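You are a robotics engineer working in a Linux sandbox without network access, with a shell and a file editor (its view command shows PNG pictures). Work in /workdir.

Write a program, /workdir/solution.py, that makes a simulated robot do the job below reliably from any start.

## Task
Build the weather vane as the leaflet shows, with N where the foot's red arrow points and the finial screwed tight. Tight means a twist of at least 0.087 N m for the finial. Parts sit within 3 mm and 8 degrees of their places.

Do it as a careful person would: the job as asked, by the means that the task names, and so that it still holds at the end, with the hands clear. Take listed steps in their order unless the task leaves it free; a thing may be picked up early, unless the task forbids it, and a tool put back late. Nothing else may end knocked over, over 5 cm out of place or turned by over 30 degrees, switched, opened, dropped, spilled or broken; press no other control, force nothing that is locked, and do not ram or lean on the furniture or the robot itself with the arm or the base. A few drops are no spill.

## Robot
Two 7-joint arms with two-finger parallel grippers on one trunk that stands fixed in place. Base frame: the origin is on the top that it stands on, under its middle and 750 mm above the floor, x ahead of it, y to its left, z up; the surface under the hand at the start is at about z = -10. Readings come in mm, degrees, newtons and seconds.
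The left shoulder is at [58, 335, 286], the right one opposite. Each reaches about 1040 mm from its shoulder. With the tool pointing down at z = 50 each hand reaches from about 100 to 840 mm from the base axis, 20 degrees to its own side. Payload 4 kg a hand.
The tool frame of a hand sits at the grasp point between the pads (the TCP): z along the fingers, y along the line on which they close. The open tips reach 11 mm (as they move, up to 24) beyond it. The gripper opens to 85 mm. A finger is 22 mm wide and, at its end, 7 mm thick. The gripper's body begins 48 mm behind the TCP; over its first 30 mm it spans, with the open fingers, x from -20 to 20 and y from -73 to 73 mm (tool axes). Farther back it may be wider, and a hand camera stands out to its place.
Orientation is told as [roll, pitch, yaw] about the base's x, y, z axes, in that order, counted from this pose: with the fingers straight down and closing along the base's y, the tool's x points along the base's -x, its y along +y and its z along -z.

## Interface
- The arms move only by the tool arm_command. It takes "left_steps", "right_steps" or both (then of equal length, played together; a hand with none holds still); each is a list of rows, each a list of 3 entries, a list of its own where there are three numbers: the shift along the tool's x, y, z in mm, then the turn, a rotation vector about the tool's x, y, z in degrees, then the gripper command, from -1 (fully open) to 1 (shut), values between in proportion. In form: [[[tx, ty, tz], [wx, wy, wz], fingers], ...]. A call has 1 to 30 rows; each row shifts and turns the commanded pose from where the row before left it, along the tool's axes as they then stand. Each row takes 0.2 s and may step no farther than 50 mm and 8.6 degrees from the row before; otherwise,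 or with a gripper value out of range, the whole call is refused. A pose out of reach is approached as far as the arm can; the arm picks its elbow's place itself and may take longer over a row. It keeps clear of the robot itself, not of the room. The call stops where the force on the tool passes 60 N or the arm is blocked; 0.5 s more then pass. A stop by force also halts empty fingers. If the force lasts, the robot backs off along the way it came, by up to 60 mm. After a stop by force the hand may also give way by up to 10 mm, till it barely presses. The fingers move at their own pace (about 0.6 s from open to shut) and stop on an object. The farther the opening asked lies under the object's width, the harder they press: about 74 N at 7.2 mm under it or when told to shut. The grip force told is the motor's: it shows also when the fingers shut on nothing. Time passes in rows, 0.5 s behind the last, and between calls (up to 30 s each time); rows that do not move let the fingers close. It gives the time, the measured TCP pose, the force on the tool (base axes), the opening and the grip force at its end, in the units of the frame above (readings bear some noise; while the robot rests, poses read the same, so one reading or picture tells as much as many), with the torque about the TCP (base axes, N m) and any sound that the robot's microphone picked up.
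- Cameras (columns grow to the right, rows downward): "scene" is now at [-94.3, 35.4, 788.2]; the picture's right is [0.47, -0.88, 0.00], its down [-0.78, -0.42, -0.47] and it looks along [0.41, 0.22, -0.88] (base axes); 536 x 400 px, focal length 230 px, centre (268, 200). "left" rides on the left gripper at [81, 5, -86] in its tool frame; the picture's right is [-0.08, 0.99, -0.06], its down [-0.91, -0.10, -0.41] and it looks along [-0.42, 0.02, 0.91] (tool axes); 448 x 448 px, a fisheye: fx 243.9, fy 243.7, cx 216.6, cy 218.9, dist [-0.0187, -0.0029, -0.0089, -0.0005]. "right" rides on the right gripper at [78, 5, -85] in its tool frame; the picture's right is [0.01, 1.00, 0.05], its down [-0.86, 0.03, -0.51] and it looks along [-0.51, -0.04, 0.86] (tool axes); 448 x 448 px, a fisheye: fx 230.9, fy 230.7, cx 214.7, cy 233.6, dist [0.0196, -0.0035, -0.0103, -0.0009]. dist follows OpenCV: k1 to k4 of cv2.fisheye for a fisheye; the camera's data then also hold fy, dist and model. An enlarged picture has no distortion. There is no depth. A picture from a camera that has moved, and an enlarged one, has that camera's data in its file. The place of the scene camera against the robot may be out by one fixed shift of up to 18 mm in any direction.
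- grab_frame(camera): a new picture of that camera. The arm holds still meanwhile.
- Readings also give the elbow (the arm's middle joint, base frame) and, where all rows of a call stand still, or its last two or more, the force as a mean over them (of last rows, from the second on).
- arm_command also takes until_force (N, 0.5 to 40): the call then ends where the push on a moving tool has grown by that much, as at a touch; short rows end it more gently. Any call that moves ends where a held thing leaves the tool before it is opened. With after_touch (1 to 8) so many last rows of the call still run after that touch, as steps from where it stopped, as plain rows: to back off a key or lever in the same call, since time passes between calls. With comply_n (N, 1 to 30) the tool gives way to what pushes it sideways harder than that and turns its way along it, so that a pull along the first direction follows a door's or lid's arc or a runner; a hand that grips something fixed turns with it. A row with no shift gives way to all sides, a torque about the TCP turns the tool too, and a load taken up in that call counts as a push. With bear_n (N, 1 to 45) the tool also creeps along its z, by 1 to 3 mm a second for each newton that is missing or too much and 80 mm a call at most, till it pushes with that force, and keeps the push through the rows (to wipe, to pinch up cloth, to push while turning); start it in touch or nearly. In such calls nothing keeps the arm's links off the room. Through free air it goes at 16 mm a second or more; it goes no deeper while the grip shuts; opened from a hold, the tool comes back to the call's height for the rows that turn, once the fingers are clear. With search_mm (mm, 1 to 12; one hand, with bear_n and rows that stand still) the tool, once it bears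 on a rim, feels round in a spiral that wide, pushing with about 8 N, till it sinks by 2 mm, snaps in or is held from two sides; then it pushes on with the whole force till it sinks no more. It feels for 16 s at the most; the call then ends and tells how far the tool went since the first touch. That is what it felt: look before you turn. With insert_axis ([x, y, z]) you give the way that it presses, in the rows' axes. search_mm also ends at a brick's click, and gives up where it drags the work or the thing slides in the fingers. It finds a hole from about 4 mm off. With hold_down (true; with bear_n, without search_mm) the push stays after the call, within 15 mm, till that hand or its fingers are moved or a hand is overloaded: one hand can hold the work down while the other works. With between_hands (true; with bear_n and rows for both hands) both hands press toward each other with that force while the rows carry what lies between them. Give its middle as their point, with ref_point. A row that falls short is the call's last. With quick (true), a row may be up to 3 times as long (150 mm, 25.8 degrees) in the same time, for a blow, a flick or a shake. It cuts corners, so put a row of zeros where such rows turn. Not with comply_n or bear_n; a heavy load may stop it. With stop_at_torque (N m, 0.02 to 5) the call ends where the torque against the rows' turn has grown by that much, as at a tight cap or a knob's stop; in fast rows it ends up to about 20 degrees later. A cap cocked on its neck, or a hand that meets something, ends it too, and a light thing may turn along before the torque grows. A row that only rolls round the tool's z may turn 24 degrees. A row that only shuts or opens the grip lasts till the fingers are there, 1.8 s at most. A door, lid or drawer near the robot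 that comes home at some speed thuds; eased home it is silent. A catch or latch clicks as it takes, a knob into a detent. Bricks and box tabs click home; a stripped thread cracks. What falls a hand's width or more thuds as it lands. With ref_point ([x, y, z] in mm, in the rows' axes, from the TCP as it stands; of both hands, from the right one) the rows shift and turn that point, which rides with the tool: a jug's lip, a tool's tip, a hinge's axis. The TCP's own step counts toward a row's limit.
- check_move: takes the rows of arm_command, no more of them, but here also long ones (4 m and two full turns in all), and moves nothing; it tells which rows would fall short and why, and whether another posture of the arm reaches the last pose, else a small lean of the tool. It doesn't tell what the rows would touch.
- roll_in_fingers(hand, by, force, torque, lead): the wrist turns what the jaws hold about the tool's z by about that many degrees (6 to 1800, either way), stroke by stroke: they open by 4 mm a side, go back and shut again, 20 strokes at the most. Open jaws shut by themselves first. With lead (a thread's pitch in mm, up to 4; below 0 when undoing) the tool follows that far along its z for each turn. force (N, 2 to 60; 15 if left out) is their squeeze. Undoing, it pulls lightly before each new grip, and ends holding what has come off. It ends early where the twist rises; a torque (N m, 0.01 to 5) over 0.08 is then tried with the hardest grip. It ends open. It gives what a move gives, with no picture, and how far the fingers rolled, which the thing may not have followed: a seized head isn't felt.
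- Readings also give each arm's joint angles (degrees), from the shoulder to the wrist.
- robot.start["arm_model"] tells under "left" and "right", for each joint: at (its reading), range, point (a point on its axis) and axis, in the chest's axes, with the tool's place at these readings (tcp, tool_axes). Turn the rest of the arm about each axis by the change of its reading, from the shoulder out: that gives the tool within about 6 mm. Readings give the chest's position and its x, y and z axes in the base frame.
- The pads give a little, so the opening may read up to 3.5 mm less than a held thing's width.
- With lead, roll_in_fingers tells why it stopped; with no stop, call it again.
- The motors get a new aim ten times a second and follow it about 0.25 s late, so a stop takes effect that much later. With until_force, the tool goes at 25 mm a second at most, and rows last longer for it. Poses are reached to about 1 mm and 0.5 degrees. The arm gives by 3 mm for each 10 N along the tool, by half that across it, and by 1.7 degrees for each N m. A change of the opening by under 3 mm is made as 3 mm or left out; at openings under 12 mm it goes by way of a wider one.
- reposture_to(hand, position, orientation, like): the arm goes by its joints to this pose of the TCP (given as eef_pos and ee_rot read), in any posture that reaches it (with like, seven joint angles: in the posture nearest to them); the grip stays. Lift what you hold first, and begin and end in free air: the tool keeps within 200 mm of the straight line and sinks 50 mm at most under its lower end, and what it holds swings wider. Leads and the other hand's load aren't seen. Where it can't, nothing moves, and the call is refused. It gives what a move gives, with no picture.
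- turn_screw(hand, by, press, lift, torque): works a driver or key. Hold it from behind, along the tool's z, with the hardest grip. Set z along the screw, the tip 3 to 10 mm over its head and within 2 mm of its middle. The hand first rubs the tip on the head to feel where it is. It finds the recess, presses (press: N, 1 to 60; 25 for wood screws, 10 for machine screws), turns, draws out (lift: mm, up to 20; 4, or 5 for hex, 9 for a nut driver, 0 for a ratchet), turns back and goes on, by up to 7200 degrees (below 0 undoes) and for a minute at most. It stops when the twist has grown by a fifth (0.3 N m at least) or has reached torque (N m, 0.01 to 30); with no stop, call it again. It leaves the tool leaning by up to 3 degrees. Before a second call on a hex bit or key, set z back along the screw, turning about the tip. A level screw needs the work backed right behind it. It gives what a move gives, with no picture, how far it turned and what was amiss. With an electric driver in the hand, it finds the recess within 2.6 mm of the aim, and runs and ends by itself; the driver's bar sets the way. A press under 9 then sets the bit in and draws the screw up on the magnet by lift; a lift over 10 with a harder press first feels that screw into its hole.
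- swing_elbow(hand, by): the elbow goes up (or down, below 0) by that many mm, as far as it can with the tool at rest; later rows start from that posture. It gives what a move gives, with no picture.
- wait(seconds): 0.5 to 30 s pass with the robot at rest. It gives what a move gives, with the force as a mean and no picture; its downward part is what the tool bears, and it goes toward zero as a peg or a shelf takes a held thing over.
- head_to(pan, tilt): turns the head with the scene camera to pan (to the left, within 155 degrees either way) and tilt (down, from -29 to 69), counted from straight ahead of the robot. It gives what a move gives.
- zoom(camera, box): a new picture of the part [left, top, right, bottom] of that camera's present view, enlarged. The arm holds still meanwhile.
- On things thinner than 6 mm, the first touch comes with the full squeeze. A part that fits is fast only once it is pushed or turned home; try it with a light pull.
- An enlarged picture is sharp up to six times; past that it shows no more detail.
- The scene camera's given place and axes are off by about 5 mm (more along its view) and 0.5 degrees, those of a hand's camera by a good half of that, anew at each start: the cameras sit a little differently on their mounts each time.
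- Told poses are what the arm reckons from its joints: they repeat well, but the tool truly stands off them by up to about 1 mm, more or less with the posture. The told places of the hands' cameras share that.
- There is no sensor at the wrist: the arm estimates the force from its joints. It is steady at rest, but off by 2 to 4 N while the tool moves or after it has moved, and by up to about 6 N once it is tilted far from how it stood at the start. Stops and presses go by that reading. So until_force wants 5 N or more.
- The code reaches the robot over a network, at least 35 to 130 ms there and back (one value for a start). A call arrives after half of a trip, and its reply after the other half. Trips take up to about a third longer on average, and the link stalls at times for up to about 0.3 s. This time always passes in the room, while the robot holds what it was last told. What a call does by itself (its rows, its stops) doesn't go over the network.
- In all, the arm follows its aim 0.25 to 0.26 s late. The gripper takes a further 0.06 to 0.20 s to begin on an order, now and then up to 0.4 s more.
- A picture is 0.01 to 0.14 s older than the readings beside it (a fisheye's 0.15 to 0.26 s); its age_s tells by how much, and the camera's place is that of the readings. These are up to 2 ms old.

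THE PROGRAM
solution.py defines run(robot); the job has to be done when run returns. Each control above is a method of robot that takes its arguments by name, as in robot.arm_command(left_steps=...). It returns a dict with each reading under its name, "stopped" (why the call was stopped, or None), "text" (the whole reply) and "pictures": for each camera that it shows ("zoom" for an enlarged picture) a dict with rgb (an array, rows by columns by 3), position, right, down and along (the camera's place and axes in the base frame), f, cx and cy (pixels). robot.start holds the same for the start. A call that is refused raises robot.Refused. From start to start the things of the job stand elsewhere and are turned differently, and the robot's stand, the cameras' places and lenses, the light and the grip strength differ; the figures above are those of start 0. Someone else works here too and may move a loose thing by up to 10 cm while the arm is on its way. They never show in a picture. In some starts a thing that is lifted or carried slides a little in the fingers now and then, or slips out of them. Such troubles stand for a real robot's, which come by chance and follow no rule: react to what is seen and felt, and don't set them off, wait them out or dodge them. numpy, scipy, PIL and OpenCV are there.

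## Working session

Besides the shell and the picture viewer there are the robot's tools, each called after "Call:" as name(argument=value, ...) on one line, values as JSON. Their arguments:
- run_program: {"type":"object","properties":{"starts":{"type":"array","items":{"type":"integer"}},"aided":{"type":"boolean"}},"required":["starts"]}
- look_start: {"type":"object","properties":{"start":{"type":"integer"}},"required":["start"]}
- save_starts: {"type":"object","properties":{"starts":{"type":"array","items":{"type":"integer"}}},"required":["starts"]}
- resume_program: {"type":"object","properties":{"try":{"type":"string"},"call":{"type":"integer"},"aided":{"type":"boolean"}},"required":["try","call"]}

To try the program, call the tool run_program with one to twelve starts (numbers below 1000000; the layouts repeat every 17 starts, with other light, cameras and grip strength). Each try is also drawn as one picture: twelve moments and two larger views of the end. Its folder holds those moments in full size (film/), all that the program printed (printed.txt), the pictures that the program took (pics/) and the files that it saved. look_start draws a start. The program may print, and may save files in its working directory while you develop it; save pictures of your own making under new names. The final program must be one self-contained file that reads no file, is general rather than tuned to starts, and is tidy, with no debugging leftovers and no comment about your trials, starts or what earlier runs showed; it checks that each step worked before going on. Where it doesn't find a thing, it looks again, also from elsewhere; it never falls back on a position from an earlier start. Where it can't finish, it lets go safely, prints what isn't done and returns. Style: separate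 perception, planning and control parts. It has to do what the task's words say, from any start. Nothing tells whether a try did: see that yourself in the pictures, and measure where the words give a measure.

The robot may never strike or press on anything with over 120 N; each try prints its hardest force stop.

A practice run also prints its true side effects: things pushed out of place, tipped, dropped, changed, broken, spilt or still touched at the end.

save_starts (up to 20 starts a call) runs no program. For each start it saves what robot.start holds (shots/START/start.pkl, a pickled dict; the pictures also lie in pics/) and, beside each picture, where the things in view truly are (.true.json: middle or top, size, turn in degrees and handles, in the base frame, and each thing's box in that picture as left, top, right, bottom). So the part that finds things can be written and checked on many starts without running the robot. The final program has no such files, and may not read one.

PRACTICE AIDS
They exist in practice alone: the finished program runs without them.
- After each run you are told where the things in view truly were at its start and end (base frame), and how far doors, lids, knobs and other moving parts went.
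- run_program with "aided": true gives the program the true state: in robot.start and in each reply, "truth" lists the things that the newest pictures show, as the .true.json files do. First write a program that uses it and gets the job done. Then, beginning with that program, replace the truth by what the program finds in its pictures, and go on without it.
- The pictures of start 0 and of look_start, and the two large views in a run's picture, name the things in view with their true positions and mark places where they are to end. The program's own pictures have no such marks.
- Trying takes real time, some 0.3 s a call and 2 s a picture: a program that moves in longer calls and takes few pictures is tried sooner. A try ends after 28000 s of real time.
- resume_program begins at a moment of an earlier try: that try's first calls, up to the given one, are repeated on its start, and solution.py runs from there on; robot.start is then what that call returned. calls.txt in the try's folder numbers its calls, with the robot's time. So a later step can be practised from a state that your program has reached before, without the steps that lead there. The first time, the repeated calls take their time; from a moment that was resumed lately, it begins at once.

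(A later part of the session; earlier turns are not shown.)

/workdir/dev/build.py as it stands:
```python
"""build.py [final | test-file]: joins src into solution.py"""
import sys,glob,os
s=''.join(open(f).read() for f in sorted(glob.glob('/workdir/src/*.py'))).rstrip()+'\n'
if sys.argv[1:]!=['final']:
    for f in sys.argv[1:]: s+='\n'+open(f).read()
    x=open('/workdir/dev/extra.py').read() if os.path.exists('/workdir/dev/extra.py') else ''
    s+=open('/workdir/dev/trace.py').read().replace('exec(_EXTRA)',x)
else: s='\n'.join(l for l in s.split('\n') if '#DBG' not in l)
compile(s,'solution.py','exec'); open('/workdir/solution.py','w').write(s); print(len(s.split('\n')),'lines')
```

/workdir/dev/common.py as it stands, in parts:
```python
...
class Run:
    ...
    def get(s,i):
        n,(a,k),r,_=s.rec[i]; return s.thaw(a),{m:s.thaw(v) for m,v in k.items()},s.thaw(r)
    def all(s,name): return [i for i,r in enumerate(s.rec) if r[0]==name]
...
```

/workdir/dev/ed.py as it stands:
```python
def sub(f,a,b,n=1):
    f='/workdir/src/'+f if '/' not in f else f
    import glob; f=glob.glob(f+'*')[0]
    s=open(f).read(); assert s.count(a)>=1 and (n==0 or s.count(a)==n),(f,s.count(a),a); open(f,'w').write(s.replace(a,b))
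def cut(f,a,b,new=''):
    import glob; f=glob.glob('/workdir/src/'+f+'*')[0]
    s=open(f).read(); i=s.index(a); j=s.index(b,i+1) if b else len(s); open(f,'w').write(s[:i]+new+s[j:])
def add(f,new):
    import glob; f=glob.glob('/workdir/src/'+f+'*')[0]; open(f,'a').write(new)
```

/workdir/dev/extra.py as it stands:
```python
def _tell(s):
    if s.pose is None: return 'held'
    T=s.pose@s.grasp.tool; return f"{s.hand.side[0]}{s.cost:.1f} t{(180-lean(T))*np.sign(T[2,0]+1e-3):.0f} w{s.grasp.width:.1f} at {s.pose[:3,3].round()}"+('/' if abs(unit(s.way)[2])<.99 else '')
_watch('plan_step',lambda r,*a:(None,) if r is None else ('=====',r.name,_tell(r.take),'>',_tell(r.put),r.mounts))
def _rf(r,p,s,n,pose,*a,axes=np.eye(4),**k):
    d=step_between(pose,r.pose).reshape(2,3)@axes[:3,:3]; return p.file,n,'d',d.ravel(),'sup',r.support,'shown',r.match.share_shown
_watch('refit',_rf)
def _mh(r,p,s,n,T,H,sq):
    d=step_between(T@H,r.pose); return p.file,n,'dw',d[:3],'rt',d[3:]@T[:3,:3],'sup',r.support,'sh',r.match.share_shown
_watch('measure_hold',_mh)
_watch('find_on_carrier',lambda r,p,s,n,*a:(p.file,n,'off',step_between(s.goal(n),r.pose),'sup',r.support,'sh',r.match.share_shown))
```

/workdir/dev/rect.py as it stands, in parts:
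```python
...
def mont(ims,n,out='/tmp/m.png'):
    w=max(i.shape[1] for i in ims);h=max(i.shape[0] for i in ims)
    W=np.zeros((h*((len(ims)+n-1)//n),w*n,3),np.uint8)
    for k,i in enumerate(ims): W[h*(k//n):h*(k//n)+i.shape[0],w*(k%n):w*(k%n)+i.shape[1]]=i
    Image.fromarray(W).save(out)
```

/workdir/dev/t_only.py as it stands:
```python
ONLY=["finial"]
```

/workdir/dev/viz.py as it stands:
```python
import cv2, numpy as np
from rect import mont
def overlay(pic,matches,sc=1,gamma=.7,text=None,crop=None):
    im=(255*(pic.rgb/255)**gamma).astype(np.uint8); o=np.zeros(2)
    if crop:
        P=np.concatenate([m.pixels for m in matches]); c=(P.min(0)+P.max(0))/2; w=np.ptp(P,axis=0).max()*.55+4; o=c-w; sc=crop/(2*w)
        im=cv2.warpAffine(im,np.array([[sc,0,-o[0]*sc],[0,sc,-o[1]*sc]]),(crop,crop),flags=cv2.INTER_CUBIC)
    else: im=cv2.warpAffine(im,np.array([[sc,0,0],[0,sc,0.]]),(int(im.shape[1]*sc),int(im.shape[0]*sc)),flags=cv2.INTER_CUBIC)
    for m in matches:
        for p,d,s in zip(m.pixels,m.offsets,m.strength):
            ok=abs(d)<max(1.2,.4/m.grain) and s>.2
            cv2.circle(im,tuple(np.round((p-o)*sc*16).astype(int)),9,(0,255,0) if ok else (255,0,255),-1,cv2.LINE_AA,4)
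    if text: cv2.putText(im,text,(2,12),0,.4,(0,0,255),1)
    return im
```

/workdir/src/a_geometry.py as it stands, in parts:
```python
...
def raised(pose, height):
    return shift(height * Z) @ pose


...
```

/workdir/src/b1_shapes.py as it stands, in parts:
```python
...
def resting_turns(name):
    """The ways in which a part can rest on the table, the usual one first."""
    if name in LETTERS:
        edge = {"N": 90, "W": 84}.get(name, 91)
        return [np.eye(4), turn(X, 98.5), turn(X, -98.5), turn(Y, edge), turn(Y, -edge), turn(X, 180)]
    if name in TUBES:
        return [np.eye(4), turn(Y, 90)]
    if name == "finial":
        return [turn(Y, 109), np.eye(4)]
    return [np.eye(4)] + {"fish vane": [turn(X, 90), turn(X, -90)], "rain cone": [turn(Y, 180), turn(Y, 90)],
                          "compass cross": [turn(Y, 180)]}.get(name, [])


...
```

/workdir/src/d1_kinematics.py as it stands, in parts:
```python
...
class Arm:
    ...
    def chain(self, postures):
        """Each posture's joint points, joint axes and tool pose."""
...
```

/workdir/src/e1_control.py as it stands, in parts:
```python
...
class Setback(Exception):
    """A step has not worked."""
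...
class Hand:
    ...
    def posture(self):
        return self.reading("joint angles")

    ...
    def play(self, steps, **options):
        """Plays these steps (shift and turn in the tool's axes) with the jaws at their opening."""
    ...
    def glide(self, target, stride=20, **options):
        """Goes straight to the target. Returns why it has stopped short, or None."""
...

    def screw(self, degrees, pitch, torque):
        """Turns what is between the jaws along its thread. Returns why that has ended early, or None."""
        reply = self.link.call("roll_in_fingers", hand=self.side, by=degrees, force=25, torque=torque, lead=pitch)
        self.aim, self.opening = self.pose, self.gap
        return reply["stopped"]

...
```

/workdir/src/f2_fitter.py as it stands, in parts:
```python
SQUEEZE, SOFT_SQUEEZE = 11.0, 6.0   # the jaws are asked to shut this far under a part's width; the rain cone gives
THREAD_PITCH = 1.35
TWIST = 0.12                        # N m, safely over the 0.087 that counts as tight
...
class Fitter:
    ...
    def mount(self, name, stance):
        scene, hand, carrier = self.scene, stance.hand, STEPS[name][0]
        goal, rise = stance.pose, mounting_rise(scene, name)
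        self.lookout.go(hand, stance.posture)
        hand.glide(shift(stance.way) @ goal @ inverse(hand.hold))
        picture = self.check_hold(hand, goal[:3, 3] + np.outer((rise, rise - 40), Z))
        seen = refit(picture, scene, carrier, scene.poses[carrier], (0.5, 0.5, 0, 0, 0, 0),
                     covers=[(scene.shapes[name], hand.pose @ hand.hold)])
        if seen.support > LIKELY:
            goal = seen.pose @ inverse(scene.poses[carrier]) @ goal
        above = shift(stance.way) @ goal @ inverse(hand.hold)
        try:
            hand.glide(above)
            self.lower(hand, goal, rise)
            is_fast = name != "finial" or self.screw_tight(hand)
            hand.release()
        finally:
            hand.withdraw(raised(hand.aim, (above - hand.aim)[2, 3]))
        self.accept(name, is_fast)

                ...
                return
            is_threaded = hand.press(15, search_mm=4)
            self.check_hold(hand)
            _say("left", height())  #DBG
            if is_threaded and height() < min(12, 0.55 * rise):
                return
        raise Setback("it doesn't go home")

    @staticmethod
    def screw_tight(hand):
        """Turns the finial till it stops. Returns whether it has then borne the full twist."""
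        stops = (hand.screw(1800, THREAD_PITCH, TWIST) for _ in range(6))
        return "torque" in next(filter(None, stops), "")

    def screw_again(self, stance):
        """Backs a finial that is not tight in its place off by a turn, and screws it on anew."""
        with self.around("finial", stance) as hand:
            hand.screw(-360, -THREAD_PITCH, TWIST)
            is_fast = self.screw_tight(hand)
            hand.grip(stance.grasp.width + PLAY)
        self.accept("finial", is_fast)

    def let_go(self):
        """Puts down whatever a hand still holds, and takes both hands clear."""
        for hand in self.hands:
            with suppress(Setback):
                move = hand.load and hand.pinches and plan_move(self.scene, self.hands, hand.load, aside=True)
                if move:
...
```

Call:
run_program(starts=[4,5])

```text
start 4: the program ran to its end; ended at 657 s after 266 calls; force stops 0; side effects: none; picture: runs/024_start4/film.png
truly, at the start (base frame, mm): rain cone middle [140.0, -184.0, 5.0], turned -114.0 degrees; short sleeve middle [222.0, -36.0, 6.0], turned 76.0 degrees; compass cross middle [520.0, 261.0, 8.0], turned 132.0 degrees; copper ball middle [242.0, 379.0, 10.0], turned -131.0 degrees; long sleeve middle [471.0, -106.0, 16.0], turned 4.0 degrees; bearing ring middle [41.0, 234.0, 0.0], turned -5.0 degrees; fish vane middle [420.0, -352.0, 19.0], turned 135.0 degrees; north letter middle [341.0, -471.0, 24.0], turned -3.0 degrees; east letter middle [380.0, -524.0, 24.0], turned -49.0 degrees; south letter middle [241.0, -258.0, 24.0], turned 115.0 degrees; west letter middle [280.0, -382.0, 24.0], turned 94.0 degrees; finial middle [304.0, -563.0, 6.0], turned 101.0 degrees; leaflet middle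 [638.0, -243.0, 122.0], turned -92.0 degrees
truly, at the end (base frame, mm): rain cone middle [140.0, -184.0, 5.0], turned -114.0 degrees; short sleeve middle [222.0, -36.0, 6.0], turned 76.0 degrees; compass cross middle [520.0, 261.0, 8.0], turned 132.0 degrees; copper ball middle [242.0, 379.0, 10.0], turned -131.0 degrees; long sleeve middle [471.0, -106.0, 16.0], turned 4.0 degrees; bearing ring middle [41.0, 234.0, 0.0], turned -5.0 degrees; fish vane middle [420.0, -352.0, 19.0], turned 135.0 degrees; north letter middle [341.0, -471.0, 24.0], turned -3.0 degrees; east letter middle [380.0, -524.0, 24.0], turned -49.0 degrees; south letter middle [241.0, -258.0, 24.0], turned 115.0 degrees; west letter middle [280.0, -382.0, 24.0], turned 94.0 degrees; finial middle [326.0, -153.0, 213.0], turned -179.0 degrees
The weather vane is built and its finial is tight.
setbacks 5 [264 t653 r511] find_on_

start 5: the program ran to its end; ended at 511 s after 194 calls; force stops 0; side effects: none; picture: runs/024_start5/film.png
truly, at the start (base frame, mm): rain cone middle [421.0, -93.0, 1.0], turned 51.0 degrees; short sleeve middle [216.0, 366.0, 2.0], turned -63.0 degrees; compass cross middle [285.0, 94.0, 4.0], turned 28.0 degrees; copper ball middle [91.0, -40.0, 6.0], turned 134.0 degrees; long sleeve middle [312.0, 284.0, 12.0], turned -77.0 degrees; bearing ring middle [92.0, 242.0, -4.0], turned -60.0 degrees; fish vane middle [501.0, -460.0, 15.0], turned 33.0 degrees; north letter middle [187.0, -358.0, 20.0], turned 144.0 degrees; east letter middle [282.0, -352.0, 20.0], turned -130.0 degrees; south letter middle [362.0, -630.0, 20.0], turned 9.0 degrees; west letter middle [422.0, -258.0, 20.0], turned 133.0 degrees; finial middle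 [225.0, -465.0, 2.0], turned -135.0 degrees; leaflet middle [630.0, 7.0, 124.0], turned -74.0 degrees
truly, at the end (base frame, mm): rain cone middle [421.0, -93.0, 1.0], turned 51.0 degrees; short sleeve middle [216.0, 366.0, 2.0], turned -63.0 degrees; compass cross middle [285.0, 94.0, 4.0], turned 28.0 degrees; copper ball middle [91.0, -40.0, 6.0], turned 134.0 degrees; long sleeve middle [312.0, 284.0, 12.0], turned -77.0 degrees; bearing ring middle [92.0, 242.0, -4.0], turned -60.0 degrees; fish vane middle [501.0, -460.0, 15.0], turned 33.0 degrees; north letter middle [187.0, -358.0, 20.0], turned 144.0 degrees; east letter middle [282.0, -352.0, 20.0], turned -130.0 degrees; south letter middle [362.0, -630.0, 20.0], turned 9.0 degrees; west letter middle [422.0, -258.0, 20.0], turned 133.0 degrees; finial middle [306.0, -168.0, 210.0], turned -169.0 degrees
The weather vane is built and its finial is tight.
setbacks 0 [192 t505 r375] find_on_
```

```bash
cd /workdir && for s in 4 5; do W=480 dev/lg start$s | grep -E "=====|STOP|SETB|left|find_on|passed|roll" | grep -v "no way th"; done
```

```text
[122] plan_step#80 ===== finial r1.8 t-1 w29.6 at [ 292. -578. 14.] > r0.3 t-1 w29.6 at [316. 89. 14.] False
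[133] plan_step#84 ===== finial held > r1.6 t-1 w29.6 at [316. 89. 14.] False
[142] plan_step#86 ===== finial l4.8 t64 w29.6 at [316. 89. 14.] > l3.1 t-45 w29.6 at [327. 107. -5.] False
[164] plan_step#90 ===== finial held > l4.2 t-45 w29.6 at [367. 87. -5.] False
[178] plan_step#92 ===== finial l0.8 t0 w29.6 at [367. 87. -5.] > l0.3 t0 w29.6 at [ 327. -153. 190.] True
[190] plan_step#96 ===== finial held > l0.7 t0 w29.6 at [ 327. -153. 190.] True
[196] left 11.75 rise 10.89 xy [-0.1 0.4]
[197]  roll l 0 {'by': 1800 'force': 25 'torque': 0.12 'lead': 1.35} [326.4 -152.9 226.3] F [0.4 -0.8 1.2] gap 0.00 37.00 the grip shut on nothing heard: thud | fingers rolled: 100.0 | strokes: 2
[204] find_on_carrier#99 p67 finial off [ 0.1 -0.1 9.8 -0. -0. 0. ] sup 0.45 sh 1.00
[207] find_on_carrier#100 p68 finial off [-0. 0. 12.9 -0. 0. 0. ] sup 0.30 sh 1.00
[212] find_on_carrier#101 p69 finial off [-0. -0. -4.6 -0.2 0. -0. ] sup 0.53 sh 1.00
[215] find_on_carrier#102 p70 finial off [-0.2 -0.3 7.3 0.2 0. 0. ] sup 0.39 sh 1.00
[234] plan_step#131 ===== finial l0.8 t0 w29.6 at [309. 61. -5.] > l0.2 t0 w29.6 at [ 327. -153. 190.] True
[246] plan_step#135 ===== finial held > l0.8 t0 w29.6 at [ 327. -153. 190.] True
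[252] left 11.85 rise 10.89 xy [ 0.3 -0.3]
[253]  roll l 0 {'by': 1800 'force': 25 'torque': 0.12 'lead': 1.35} [326.3 -153.2 225.3] F [0.2 1.4 -0.7] gap 42.00 0.00  fingers rolled: 810.0 | strokes: 6
[254]  roll l 0 {'by': 1800 'force': 25 'torque': 0.12 'lead': 1.35} [326.0 -153.0 222.3] F [-0.3 -1.5 0.0] gap 42.00 0.20  fingers rolled: 720.0 | strokes: 5
[255]  roll l 0 {'by': 1800 'force': 25 'torque': 0.12 'lead': 1.35} [326.6 -153.4 219.5] F [-1.6 -0.6 1.2] gap 42.00 0.10  fingers rolled: 720.0 | strokes: 5
[256]  roll l 0 {'by': 1800 'force': 25 'torque': 0.12 'lead': 1.35} [326.0 -152.6 218.2] F [-0.2 -2.9 -0.1] gap 42.00 0.10 the twist at the wrist rose to the torque asked for fingers rolled: 399.0 | strokes: 5
[264] find_on_carrier#138 p90 finial off [ 0.1 0. 1.7 0.1 -0.3 0. ] sup 0.97 sh 1.00
[133] plan_step#92 ===== finial r5.3 t64 w29.7 at [ 240. -449. 9.] > r3.2 t-45 w29.7 at [426. 33. -9.] False
[148] plan_step#96 ===== finial held > r4.5 t-45 w29.7 at [426. 33. -9.] False
[158] plan_step#98 ===== finial l0.6 t0 w29.7 at [426. 33. -9.] > l0.3 t0 w29.7 at [ 306. -167. 186.] True
[174] plan_step#102 ===== finial held > l0.5 t0 w29.7 at [ 306. -167. 186.] True
[182] left 10.34 rise 10.94 xy [ 2. -0.6]
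[183]  roll l 0 {'by': 1800 'force': 25 'torque': 0.12 'lead': 1.35} [306.5 -167.6 221.0] F [2.7 -2.0 -1.5] gap 42.00 0.00  fingers rolled: 800.0 | strokes: 5
[184]  roll l 0 {'by': 1800 'force': 25 'torque': 0.12 'lead': 1.35} [307.1 -167.2 218.3] F [0.8 -3.5 -1.3] gap 42.00 0.00  fingers rolled: 720.0 | strokes: 5
[185]  roll l 0 {'by': 1800 'force': 25 'torque': 0.12 'lead': 1.35} [305.6 -167.4 215.3] F [0.7 -2.7 -3.0] gap 42.40 0.00 the twist at the wrist rose to the torque asked for fingers rolled: 682.0 | strokes: 6
[192] find_on_carrier#105 p71 finial off [-0.1 -0. 1. 0.1 0.1 0. ] sup 0.97 sh 1.00
```

```bash
cd /workdir && W=200 dev/lg start5 "#102" | head -9;  W=200 dev/lg start4 "#96" | head -7; cat > /tmp/t.py <<'EOF'
exec(open('/workdir/dev/common.py').read())
ims=[]
for d,i in(('022_start0',252),('024_start5',104),('024_start4',98)):
    R=Run('runs/'+d); a,k,r=R.get(i); f=R.get(i-1)[2]
    ims.append(overlay(a[0],[r.match,f.match],sc=420/a[0].size[0],gamma=.7))
mont(ims,3)
for d in('022_start0','022_start1'):
    R=Run('runs/'+d); o=[]
    for i in R.all('measure_hold'):
        if R.rec[i+1][0]=='refit':
            a,k,r=R.get(i+1); o.append(f"{R.get(i)[2].name[:5]} {r.support:.2f} n{len(r.match.points)} {(r.pose-a[3])[:2,3].round(1)}")
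    print(*o,sep='; ')
EOF
python3 /tmp/t.py
```

```text
[174] plan_step#102 ===== finial held > l0.5 t0 w29.7 at [ 306. -167. 186.] True
[179]  l 1 [305.4 -166.9 249.8] F [2.4 -2.5 0.2] gap 28.80 58.40  
[180] measure_hold#103 p70 finial dw [0.3 0. 0. ] rt [-0. 0. 0.] sup 0.93 sh 0.83
[180] refit#104 p70 foot d [ 0.3 -0.2 0. 0. 0. 0. ] sup 0.52 sh 0.36
[181]  l 1 [305.4 -166.9 249.7] F [2.5 -2.4 -0.1] gap 28.80 58.50  
[182]  l 11 u10 [307.0 -167.4 224.3] F [3.2 -2.1 1.6] gap 28.10 53.40 TOUCH 
[182] left 10.34 rise 10.94 xy [ 2. -0.6]
[183]  roll l 0 {'by': 1800 'force': 25 'torque': 0.12 'lead': 1.35} [306.5 -167.6 221.0] F [2.7 -2.0 -1.5] gap 42.00 0.00  fingers rolled: 800.0 | strokes: 5
[184]  roll l 0 {'by': 1800 'force': 25 'torque': 0.12 'lead': 1.35} [307.1 -167.2 218.3] F [0.8 -3.5 -1.3] gap 42.00 0.00  fingers rolled: 720.0 | strokes: 5
[190] plan_step#96 ===== finial held > l0.7 t0 w29.6 at [ 327. -153. 190.] True
[193]  l 1 [326.4 -153.2 253.4] F [0.7 0.1 0.4] gap 29.20 42.00  
[194] measure_hold#97 p66 finial dw [-0.3 -0.1 -0. ] rt [0. 0. 0.] sup 0.94 sh 0.76
[194] refit#98 p66 foot d [-0. 0.1 0. 0. 0. 0. ] sup 0.64 sh 0.36
[195]  l 1 [326.4 -153.2 253.3] F [0.6 0.1 0.4] gap 29.20 41.40  
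[196]  l 11 u10 [326.6 -152.9 229.4] F [0.1 -0.2 2.7] gap 27.50 37.10 TOUCH 
[196] left 11.75 rise 10.89 xy [-0.1 0.4]
rain  0.96 n176 [-0.3  0. ]; short 0.35 n111 [-0.5  0. ]; compa 0.84 n42 [-0.1 -0.1]; S 0.67 n242 [-0.   0.7]; N 0.64 n187 [-0.6  0.3]; W 0.52 n55 [-0.3  0.1]; E 0.57 n41 [-0.1 -0. ]; coppe 0.90 n180 [ 0.3 -0. ]; long  0.79 n34 [ 0. -0.]; beari 0.75 n101 [ 0.3 -0.3]; fish  0.93 n168 [0.  0.1]; finia 0.33 n16 [-0.1  0.1]
rain  0.97 n195 [ 0.3 -0. ]; short 0.82 n50 [-0.   0.2]; compa 0.84 n37 [-0. -0.]; S 0.71 n53 [0.4 0.4]; N 0.79 n186 [-0.1  0.5]; W 0.67 n269 [0.4 0.4]; E 0.77 n234 [0.2 0.5]; coppe 0.94 n129 [ 0.4 -0.2]; long  0.96 n174 [-0.2 -0.1]; beari 0.88 n145 [-0.1 -0.4]; fish  0.91 n138 [ 0.1 -0.1]; finia 0.79 n31 [ 0. -0.]
```

View /tmp/m.png

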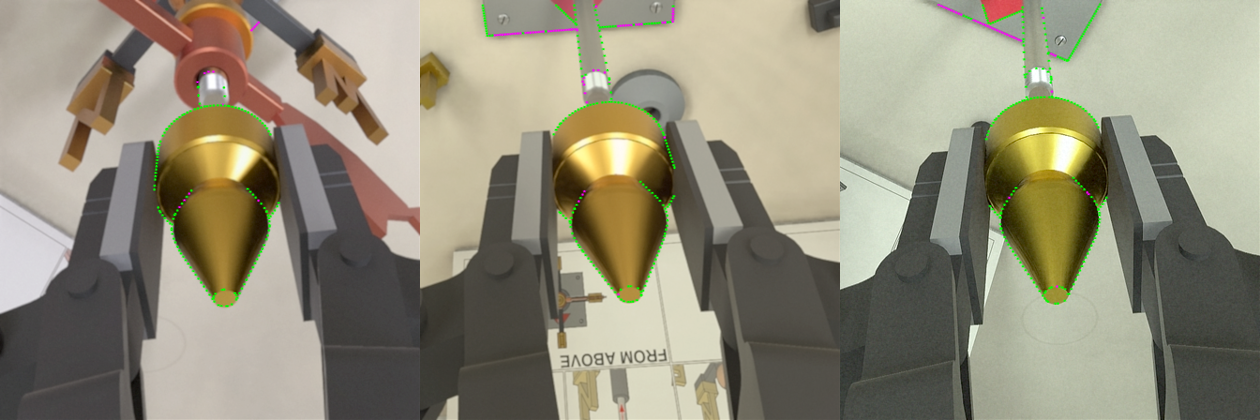

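```bash
cd /workdir && cat > /tmp/e.py <<'EOF'
import sys; sys.path.insert(0,'/workdir/dev')
from ed import *
sub('f2','THREAD_PITCH = 1.35','THREAD_PITCH = 1.5')
sub('e1','''    def screw(self''','''    def wind(self, sense, force):
        """Rolls the tool about its z (sense 1 or -1) as far as the wrist goes, pushing with this force."""
        _, axes, tool = (a[0] for a in self.arm.chain(self.posture[None]))
        room = self.arm.limits[1, 6] - 12 - sense * (axes[6] @ tool[:3, 2]) * self.posture[6]
        self.play(np.tile([0, 0, 0, 0, 0, sense * room / 24], (24, 1)), bear_n=force)

    def screw(self''')
sub('f2','''            is_fast = name != "finial" or self.screw_tight(hand)
''','''            if name == "finial":
                self.start_thread(hand)
            is_fast = name != "finial" or self.screw_tight(hand)
''')
sub('f2','''    @staticmethod
    def screw_tight''','''    @staticmethod
    def start_thread(hand):
        """Turns the held finial back and then on by nearly a turn, and tries it with a light pull."""
        for sense in (-1, 1):
            hand.wind(sense, 7)
        seat = hand.aim
        if not hand.glide(raised(seat, 8), 1, until_force=8):
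            raise Setback("the thread has not caught")
        hand.glide(seat, 1, until_force=10)

    @staticmethod
    def screw_tight''')
EOF
python3 /tmp/e.py; python3 dev/build.py dev/t_only.py
```

```text
1930 lines
```

Call:
run_program(starts=[4,7,13,16])

```text
start 4: the program ran to its end; ended at 1251 s after 1476 calls; force stops 3, the hardest at 78 N; side effects: none; picture: runs/025_start4/film.png
truly, at the start (base frame, mm): rain cone middle [140.0, -184.0, 5.0], turned -114.0 degrees; short sleeve middle [222.0, -36.0, 6.0], turned 76.0 degrees; compass cross middle [520.0, 261.0, 8.0], turned 132.0 degrees; copper ball middle [242.0, 379.0, 10.0], turned -131.0 degrees; long sleeve middle [471.0, -106.0, 16.0], turned 4.0 degrees; bearing ring middle [41.0, 234.0, 0.0], turned -5.0 degrees; fish vane middle [420.0, -352.0, 19.0], turned 135.0 degrees; north letter middle [341.0, -471.0, 24.0], turned -3.0 degrees; east letter middle [380.0, -524.0, 24.0], turned -49.0 degrees; south letter middle [241.0, -258.0, 24.0], turned 115.0 degrees; west letter middle [280.0, -382.0, 24.0], turned 94.0 degrees; finial middle [304.0, -563.0, 6.0], turned 101.0 degrees; leaflet middle [638.0, -243.0, 122.0], turned -92.0 degrees
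truly, at the end (base frame, mm): rain cone middle [140.0, -184.0, 5.0], turned -114.0 degrees; short sleeve middle [222.0, -36.0, 6.0], turned 76.0 degrees; compass cross middle [520.0, 261.0, 8.0], turned 132.0 degrees; copper ball middle [242.0, 379.0, 10.0], turned -131.0 degrees; long sleeve middle [471.0, -106.0, 16.0], turned 4.0 degrees; bearing ring middle [41.0, 234.0, 0.0], turned -5.0 degrees; fish vane middle [420.0, -352.0, 19.0], turned 135.0 degrees; north letter middle [341.0, -471.0, 24.0], turned -3.0 degrees; east letter middle [380.0, -524.0, 24.0], turned -49.0 degrees; south letter middle [241.0, -258.0, 24.0], turned 115.0 degrees; west letter middle [280.0, -382.0, 24.0], turned 94.0 degrees; finial middle [326.0, -153.0, 221.0], turned 112.0 degrees
Not mounted: rain cone, short sleeve, compass cross, S, N, W, E, copper ball, long sleeve, bearing ring, fish vane, finial (the finial could not be mounted: it is out of sight or out of reach).
setbacks 27 [1475 t1240 r1648] SETBA

start 7: the program ran to its end; ended at 537 s after 215 calls; force stops 0; side effects: none; picture: runs/025_start7/film.png
truly, at the start (base frame, mm): rain cone middle [326.0, 318.0, 5.0], turned 27.0 degrees; short sleeve middle [-17.0, 646.0, 6.0], turned 17.0 degrees; compass cross middle [240.0, 491.0, 8.0], turned 170.0 degrees; copper ball middle [23.0, 466.0, 10.0], turned 62.0 degrees; long sleeve middle [202.0, 367.0, 15.0], turned 114.0 degrees; bearing ring middle [187.0, 709.0, -1.0], turned 6.0 degrees; fish vane middle [430.0, 9.0, 18.0], turned 170.0 degrees; north letter middle [248.0, 45.0, 23.0], turned -161.0 degrees; east letter middle [65.0, -139.0, 23.0], turned 152.0 degrees; south letter middle [277.0, -279.0, 23.0], turned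 -122.0 degrees; west letter middle [292.0, 170.0, 23.0], turned 53.0 degrees; finial middle [222.0, 178.0, 5.0], turned 174.0 degrees
truly, at the end (base frame, mm): rain cone middle [326.0, 318.0, 5.0], turned 27.0 degrees; short sleeve middle [-17.0, 646.0, 6.0], turned 17.0 degrees; compass cross middle [240.0, 491.0, 8.0], turned 170.0 degrees; copper ball middle [23.0, 466.0, 10.0], turned 62.0 degrees; long sleeve middle [202.0, 367.0, 15.0], turned 114.0 degrees; bearing ring middle [187.0, 709.0, -1.0], turned 6.0 degrees; fish vane middle [430.0, 9.0, 18.0], turned 170.0 degrees; north letter middle [248.0, 45.0, 23.0], turned -161.0 degrees; east letter middle [65.0, -139.0, 23.0], turned 152.0 degrees; south letter middle [277.0, -279.0, 23.0], turned -122.0 degrees; west letter middle [292.0, 170.0, 23.0], turned 53.0 degrees; finial middle [203.0, 286.0, 206.0], turned -102.0 degrees
The weather vane is built and its finial is tight.
setbacks 4 [213 t532 r465] find_on_

start 13: the program ran to its end; ended at 863 s after 977 calls; force stops 1, the hardest at 93 N; side effects: none; picture: runs/025_start13/film.png
truly, at the start (base frame, mm): rain cone middle [122.0, 169.0, 5.0], turned 66.0 degrees; short sleeve middle [118.0, 466.0, 6.0], turned 74.0 degrees; compass cross middle [421.0, 429.0, 8.0], turned -126.0 degrees; copper ball middle [287.0, 640.0, 10.0], turned 155.0 degrees; long sleeve middle [207.0, 653.0, 16.0], turned -95.0 degrees; bearing ring middle [446.0, 570.0, 0.0], turned 36.0 degrees; fish vane middle [5.0, -157.0, 19.0], turned 143.0 degrees; north letter middle [142.0, 46.0, 24.0], turned 56.0 degrees; east letter middle [336.0, 85.0, 24.0], turned -16.0 degrees; south letter middle [278.0, 58.0, 24.0],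 turned -38.0 degrees; west letter middle [226.0, -122.0, 24.0], turned 90.0 degrees; finial middle [426.0, 1.0, 6.0], turned -82.0 degrees; leaflet middle [619.0, 182.0, 133.0], turned -100.0 degrees
truly, at the end (base frame, mm): rain cone middle [122.0, 169.0, 5.0], turned 66.0 degrees; short sleeve middle [118.0, 466.0, 6.0], turned 74.0 degrees; compass cross middle [421.0, 429.0, 8.0], turned -126.0 degrees; copper ball middle [287.0, 640.0, 10.0], turned 155.0 degrees; long sleeve middle [207.0, 653.0, 16.0], turned -95.0 degrees; bearing ring middle [446.0, 570.0, 0.0], turned 36.0 degrees; fish vane middle [5.0, -157.0, 19.0], turned 143.0 degrees; north letter middle [142.0, 46.0, 24.0], turned 56.0 degrees; east letter middle [336.0, 85.0, 24.0], turned -16.0 degrees; south letter middle [278.0, 58.0, 24.0], turned -38.0 degrees; west letter middle [226.0, -122.0, 24.0], turned 90.0 degrees; finial middle [290.0, 184.0, 215.0], turned -111.0 degrees
Not mounted: rain cone, short sleeve, compass cross, S, N, W, E, copper ball, long sleeve, bearing ring, fish vane, finial (the finial could not be mounted: it is out of sight or out of reach).
setbacks 26 [975 t856 r1053] SETBACK

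start 16: the program ran to its end; ended at 685 s after 251 calls; force stops 0; side effects: none; picture: runs/025_start16/film.png
truly, at the start (base frame, mm): rain cone middle [136.0, 239.0, 7.0], turned 169.0 degrees; short sleeve middle [193.0, -31.0, 8.0], turned -128.0 degrees; compass cross middle [360.0, 32.0, 10.0], turned -91.0 degrees; copper ball middle [17.0, 219.0, 12.0], turned 111.0 degrees; long sleeve middle [78.0, -20.0, 17.0], turned -98.0 degrees; bearing ring middle [199.0, 245.0, 1.0], turned -143.0 degrees; fish vane middle [443.0, -293.0, 20.0], turned 74.0 degrees; north letter middle [261.0, -315.0, 25.0], turned 45.0 degrees; east letter middle [474.0, -539.0, 25.0], turned -119.0 degrees; south letter middle [389.0, -157.0, 25.0], turned 47.0 degrees; west letter middle [246.0, -397.0, 25.0], turned -166.0 degrees; finial middle [201.0, -352.0, 7.0], turned 19.0 degrees; leaflet middle [612.0, -112.0, 121.0], turned -75.0 degrees
truly, at the end (base frame, mm): rain cone middle [136.0, 239.0, 7.0], turned 169.0 degrees; short sleeve middle [193.0, -31.0, 8.0], turned -128.0 degrees; compass cross middle [360.0, 32.0, 10.0], turned -91.0 degrees; copper ball middle [17.0, 219.0, 12.0], turned 111.0 degrees; long sleeve middle [78.0, -20.0, 17.0], turned -98.0 degrees; bearing ring middle [199.0, 245.0, 1.0], turned -143.0 degrees; fish vane middle [443.0, -293.0, 20.0], turned 74.0 degrees; north letter middle [261.0, -315.0, 25.0], turned 45.0 degrees; east letter middle [474.0, -539.0, 25.0], turned -119.0 degrees; south letter middle [389.0, -157.0, 25.0], turned 47.0 degrees; west letter middle [246.0, -397.0, 25.0], turned -166.0 degrees; finial middle [258.0, -184.0, 207.0], turned 160.0 degrees
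The weather vane is built and its finial is tight.
setbacks 2 [249 t679 r568] find_on_
```

```bash
cd /workdir; for s in 4 13 7 16; do echo "-- $s"; W=330 dev/lg start$s "] left" | grep -vE "no way th|identify" | head -13; done
```

```text
-- 4
[191] left 12.96 rise 10.89 xy [-0.2 0.2]
[192]  l 24 {'bear_n': 7} [326.3 -154.0 224.3] F [-0.4 -1.3 4.5] gap 29.50 45.10  
[193]  l 24 {'bear_n': 7} [326.9 -153.5 223.2] F [-0.2 -0.5 6.5] gap 29.50 44.30  
[194]  l 8 u8 [326.9 -153.5 223.2] F [2.5 -3.9 -4.9] gap 29.50 44.30  
[194] SETBACK the thread has not caught
[195]  l 5 u20 [326.9 -153.6 223.3] F [-1.5 -1.3 1.3] gap 29.50 43.80 TOUCH 
[196]  l 1 [325.8 -153.6 223.2] F [-1.3 -0.8 1.5] gap 41.50 0.10  
[197]  l 7 u20 [326.0 -152.9 253.6] F [0.7 -1.8 -0.2] gap 41.50 0.10  
[275] plan_step#224 None
[275] SETBACK it is out of sight or out of reach
[365] plan_step#365 None
[365] SETBACK it is out of sight or out of reach
[450] plan_step#498 None
-- 13
[164] left 10.48 rise 10.59 xy [-0. 0.5]
[165]  r 24 {'bear_n': 7} [291.0 184.9 220.1] F [0.0 1.7 4.5] gap 28.90 86.00  
[166]  r 24 {'bear_n': 7} [290.0 185.4 218.9] F [0.3 0.6 5.0] gap 28.90 85.10  
[167]  r 8 u8 [290.0 185.4 219.0] F [2.0 4.7 -6.3] gap 28.90 84.80  
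[167] SETBACK the thread has not caught
[168]  r 5 u20 [290.0 185.3 219.0] F [1.0 3.9 -0.5] gap 28.90 85.20 TOUCH 
[169]  r 1 [289.9 184.3 218.9] F [0.8 1.2 -1.5] gap 40.70 0.10  
[170]  r 6 u20 [290.5 183.5 248.4] F [1.3 0.7 0.3] gap 40.70 0.00  
[221] plan_step#170 None
[221] SETBACK it is out of sight or out of reach
[263] plan_step#235 None
[263] SETBACK it is out of sight or out of reach
[309] STOP reposture_to the force on the tool passed its limit at 93 N (the readings are from after the stop)
-- 7
[189] left 8.27 rise 10.51 xy [-0.6 0.1]
[190]  r 24 {'bear_n': 7} [203.9 285.8 214.6] F [-2.2 -0.8 4.5] gap 27.70 36.50  
[191]  r 24 {'bear_n': 7} [202.8 286.7 213.5] F [-1.9 0.0 5.2] gap 27.70 35.50  
[192]  r 8 u8 [202.8 286.7 213.5] F [-2.3 3.0 -4.4] gap 27.70 35.80  
[192] SETBACK the thread has not caught
[193]  r 5 u20 [202.8 287.1 213.6] F [-0.4 10.4 -19.6] gap 27.70 35.70  
[194]  r 1 u20 [202.8 287.1 213.6] F [-0.3 10.6 -19.8] gap 27.70 35.10  
[194] plan_step#103 ===== finial held > r0.2 t0 w28.6 at [203. 286. 182.] True
[196]  r 1 [202.7 287.2 213.7] F [-0.6 13.1 -19.9] gap 27.70 35.40  
[197] measure_hold#104 p70 finial dw [-0.2 0.7 0. ] rt [ 0. 0. -0.] sup 0.83 sh 0.75
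[197] refit#105 p70 foot d [-0. -0.3 0. 0. 0. 0. ] sup 0.95 sh 0.21
[198]  r 1 [202.7 287.2 213.7] F [-1.3 15.8 -20.7] gap 27.70 35.20  
[199]  r 3 u10 [202.8 287.0 213.7] F [-1.3 15.0 -19.6] gap 27.70 35.30  
-- 16
[235] left 9.70 rise 10.54 xy [-0.4 0.3]
[236]  l 24 {'bear_n': 7} [257.6 -185.7 218.9] F [-0.4 1.2 4.8] gap 28.30 50.10  
[237]  l 24 {'bear_n': 7} [258.3 -185.2 217.9] F [-1.1 2.3 6.6] gap 28.30 51.40  
[238]  l 8 u8 [258.3 -185.2 217.9] F [-0.9 1.9 0.2] gap 28.30 50.30 TOUCH 
[239]  l 1 u10 [258.3 -185.2 217.9] F [-0.8 1.8 1.4] gap 28.30 51.00  
[240]  roll l 0 {'by': 1800 'force': 25 'torque': 0.12 'lead': 1.5} [257.4 -184.7 215.2] F [-0.3 1.4 0.4] gap 42.40 0.00  fingers rolled: 760.0 | strokes: 5
[241]  roll l 0 {'by': 1800 'force': 25 'torque': 0.12 'lead': 1.5} [257.5 -185.1 212.3] F [-1.4 -0.7 -0.4] gap 42.40 0.10  fingers rolled: 900.0 | strokes: 6
[242]  roll l 0 {'by': 1800 'force': 25 'torque': 0.12 'lead': 1.5} [257.3 -184.5 210.3] F [-2.2 1.4 0.4] gap 42.40 0.00 the twist at the wrist rose to the torque asked for fingers rolled: 605.0 | strokes: 6
[243]  l 1 [257.3 -184.5 210.3] F [-2.2 1.3 0.4] gap 39.50 0.00  
[244]  l 8 u20 [256.9 -184.5 248.1] F [-0.4 0.0 -1.1] gap 39.50 0.00  
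[245]  l 1 u20 [256.9 -184.5 248.0] F [-0.4 0.1 -1.4] gap 39.50 0.10  
[249] find_on_carrier#113 p77 finial off [-0. 0. 0.3 -0. 0.2 -0. ] sup 0.97 sh 1.00
```

```bash
cd /workdir && wc -l src/*.py dev/*.py && cat src/f2_fitter.py
```

```text
   137 src/a_geometry.py
   198 src/b1_shapes.py
   103 src/b2_scene.py
   165 src/c1_fit.py
   221 src/c2_find.py
   204 src/d1_kinematics.py
    49 src/d2_plan.py
   193 src/d3_grasp.py
   174 src/e1_control.py
   192 src/f1_lookout.py
   217 src/f2_fitter.py
     9 dev/build.py
    78 dev/bundle.py
    25 dev/cal2.py
    52 dev/common.py
     9 dev/ed.py
    42 dev/explore.py
    11 dev/extra.py
    65 dev/lib0.py
    11 dev/mont.py
    31 dev/plan_all.py
    41 dev/rect.py
     1 dev/t_only.py
     8 dev/t_survey.py
     9 dev/t_x.py
    63 dev/trace.py
    14 dev/viz.py
  2322 total
SQUEEZE, SOFT_SQUEEZE = 11.0, 6.0   # the jaws are asked to shut this far under a part's width; the rain cone gives
THREAD_PITCH = 1.5
TWIST = 0.12                        # N m, safely over the 0.087 that counts as tight
MOVES_PER_STEP = 24


class Fitter:
    """Takes the parts and puts them in their places."""

    def __init__(self, lookout):
        self.lookout, self.hands, self.scene = lookout, lookout.hands, lookout.scene

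    def do_step(self, name):
        """Makes one move after the other, planning anew each time, till the part is seen in its place."""
        trouble = "the moves have run out"
        for hand in self.hands:
            hand.arm.shunned.clear()
        for _ in range(MOVES_PER_STEP):
            try:
                self.track_down(name)
                if name in self.scene.mounted:
                    return
                self.make_move(name)
            except Setback as setback:
                trouble = setback
        raise Setback(f"the {name} could not be mounted: {trouble}")

    def track_down(self, name):
        """Finds any part that has left a hand, and this one if its place isn't known."""
        scene = self.scene
        for hand in self.hands:
            if hand.load and hand.pinches:
                return
            if hand.load:
                lost, hand.load = hand.load, None
                scene.last_seen[lost] = hand.pose @ hand.hold
                if lost == name and length((scene.last_seen[name] - scene.goal(name))[:2, 3]) < 40:
                    self.accept(name, is_fast=name != "finial")
                self.lookout.search([lost], looks=6)
        self.lookout.search([name], looks=8)

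    def make_move(self, name):
        move = plan_step(self.scene, self.hands, name)
        if move is None:
            if name in self.scene.poses:
                self.scene.remove(name)
            raise Setback("it is out of sight or out of reach")
        if move.put.hand.load:
            (self.mount if move.mounts else self.set_down)(move.name, move.put)
        elif move.name == "finial" and rise_left(self.scene, "finial", move.take.pose):
            self.screw_again(move.take)
        else:
            self.take(move.name, move.take)

    def accept(self, name, is_fast=True):
        if self.lookout.inspect(name) and is_fast:
            self.scene.mounted.append(name)

    def confirm(self, hand, name, pose):
        """Where exactly the part is that was thought to rest at this pose."""
        scene = self.scene
        picture = hand.camera.close_up(placed(pose, scene.shapes[name].corners), 15)
        finding = refit(picture, scene, name, pose, resting_spread(name, pose), (6, 4, 3, 2, 1.2, 0.8))
        if finding.support < LIKELY:
            scene.remove(name)
            raise Setback(f"the {name} is not where it was")
        scene.poses[name] = finding.pose
        if length(step_between(pose, finding.pose)) > 8:
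            raise Setback(f"the {name} has moved")
        return finding.pose

    @contextmanager
    def around(self, name, stance):
        """Brings the open jaws round a part, by sight, and afterwards takes the hand back."""
        hand, grasp, pose = stance.hand, stance.grasp, stance.pose
        hand.grip(grasp.width + PLAY)
        self.lookout.go(hand, stance.posture)
        hand.glide(shift(stance.way) @ pose @ grasp.tool)
        try:
            for share in (0.35, 0):
                pose = self.confirm(hand, name, pose)
                if hand.glide(shift(share * stance.way) @ pose @ grasp.tool, 5, until_force=10):
                    hand.arm.shunned.append(stance.posture)
                    raise Setback(f"the way to the {name} is blocked")
            yield hand
        finally:
            hand.withdraw(shift(stance.way) @ pose @ grasp.tool)

    def take(self, name, stance):
        width = stance.grasp.width
        with self.around(name, stance) as hand:
            hand.grip(width - (SOFT_SQUEEZE if name == "rain cone" else SQUEEZE))
            if not hand.pinches or hand.gap > width + 2.5:
                hand.grip(width + PLAY)
                hand.arm.shunned.append(stance.posture)
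                raise Setback(f"the jaws have missed the {name}")
            hand.load, hand.hold, hand.width = name, inverse(stance.grasp.tool), width
            self.scene.remove(name)
        self.check_hold(hand)

    def check_hold(self, hand, also=()):
        """Measures how the load sits in the hand. Returns the picture, which shows these points too."""
        scene, name = self.scene, hand.load
        if not hand.pinches:
            raise Setback("the part has left the hand")
        picture = hand.camera.close_up([*placed(hand.pose @ hand.hold, scene.shapes[name].corners), *also], 14)
        squash = max(100 * (1 - (hand.gap + 1) / hand.width), 2) if name == "rain cone" else 0
        finding = measure_hold(picture, scene, name, hand.pose, hand.hold, squash)
        if finding.support > 0.55:
            hand.hold = inverse(hand.pose) @ finding.pose
        return picture

    def set_down(self, name, stance):
        hand = stance.hand
        self.lookout.go(hand, stance.posture)
        hand.settle()
        self.check_hold(hand)
        target = stance.pose @ inverse(hand.hold)
        hand.glide(shift(0.3 * stance.way) @ target, 5, until_force=10)
        hand.glide(raised(target, -1.5), 3, until_force=7)
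        hand.release()
        self.scene.poses[name] = stance.pose
        hand.withdraw(shift(stance.way) @ hand.aim)

    def mount(self, name, stance):
        scene, hand, carrier = self.scene, stance.hand, STEPS[name][0]
        goal, rise = stance.pose, mounting_rise(scene, name)
        self.lookout.go(hand, stance.posture)
        hand.glide(shift(stance.way) @ goal @ inverse(hand.hold))
        picture = self.check_hold(hand, goal[:3, 3] + np.outer((rise, rise - 40), Z))
        seen = refit(picture, scene, carrier, scene.poses[carrier], (0.5, 0.5, 0, 0, 0, 0),
                     covers=[(scene.shapes[name], hand.pose @ hand.hold)])
        if seen.support > LIKELY:
            goal = seen.pose @ inverse(scene.poses[carrier]) @ goal
        above = shift(stance.way) @ goal @ inverse(hand.hold)
        try:
            hand.glide(above)
            self.lower(hand, goal, rise)
            if name == "finial":
                self.start_thread(hand)
            is_fast = name != "finial" or self.screw_tight(hand)
            hand.release()
        finally:
            hand.withdraw(raised(hand.aim, (above - hand.aim)[2, 3]))
        self.accept(name, is_fast)

    def lower(self, hand, goal, rise):
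        """Lowers the held part on its carrier till it is home, or so nearly that it slides the rest."""
        def height():
            return (hand.pose @ hand.hold - goal)[2, 3]

        for _ in range(3):
            hand.glide(raised(hand.aim, -height() - 7), 4, until_force=10)
            _say("left", height(), "rise", rise, "xy", (hand.pose @ hand.hold - goal)[:2, 3])  #DBG
            if height() < 3 or not hand.pinches or hand.load == "finial":
                return
            is_threaded = hand.press(15, search_mm=4)
            self.check_hold(hand)
            _say("left", height())  #DBG
            if is_threaded and height() < min(12, 0.55 * rise):
                return
        raise Setback("it doesn't go home")

    @staticmethod
    def start_thread(hand):
        """Turns the held finial back and then on by nearly a turn, and tries it with a light pull."""
        for sense in (-1, 1):
            hand.wind(sense, 7)
        seat = hand.aim
        if not hand.glide(raised(seat, 8), 1, until_force=8):
            raise Setback("the thread has not caught")
        hand.glide(seat, 1, until_force=10)

    @staticmethod
    def screw_tight(hand):
        """Turns the finial till it stops. Returns whether it has then borne the full twist."""
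        stops = (hand.screw(1800, THREAD_PITCH, TWIST) for _ in range(6))
        return "torque" in next(filter(None, stops), "")

    def screw_again(self, stance):
        """Backs a finial that is not tight in its place off by a turn, and screws it on anew."""
        with self.around("finial", stance) as hand:
            hand.screw(-360, -THREAD_PITCH, TWIST)
            is_fast = self.screw_tight(hand)
            hand.grip(stance.grasp.width + PLAY)
        self.accept("finial", is_fast)

    def let_go(self):
        """Puts down whatever a hand still holds, and takes both hands clear."""
        for hand in self.hands:
            with suppress(Setback):
                move = hand.load and hand.pinches and plan_move(self.scene, self.hands, hand.load, aside=True)
                if move:
                    self.set_down(move.name, move.put)
        for hand in self.hands:
            with suppress(Setback):
                self.lookout.park(hand)


def run(robot):
    link, scene = Link(robot), Scene()
    hands = [Hand(link, "left"), Hand(link, "right")]
    hands[0].other, hands[1].other = hands[::-1]
    lookout = Lookout(link, hands, scene)
    fitter = Fitter(lookout)
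    try:
        lookout.get_bearings()
        lookout.search(STEPS, looks=10)
        for name in STEPS:
            if name not in ONLY: continue  #DBG
            fitter.do_step(name)
        print("The weather vane is built and its finial is tight.")
    except Setback as setback:
        print(f"Not mounted: {', '.join(name for name in STEPS if name not in scene.mounted)} ({setback}).")
    finally:
        fitter.let_go()
ONLY=STEPS  #DBG
```

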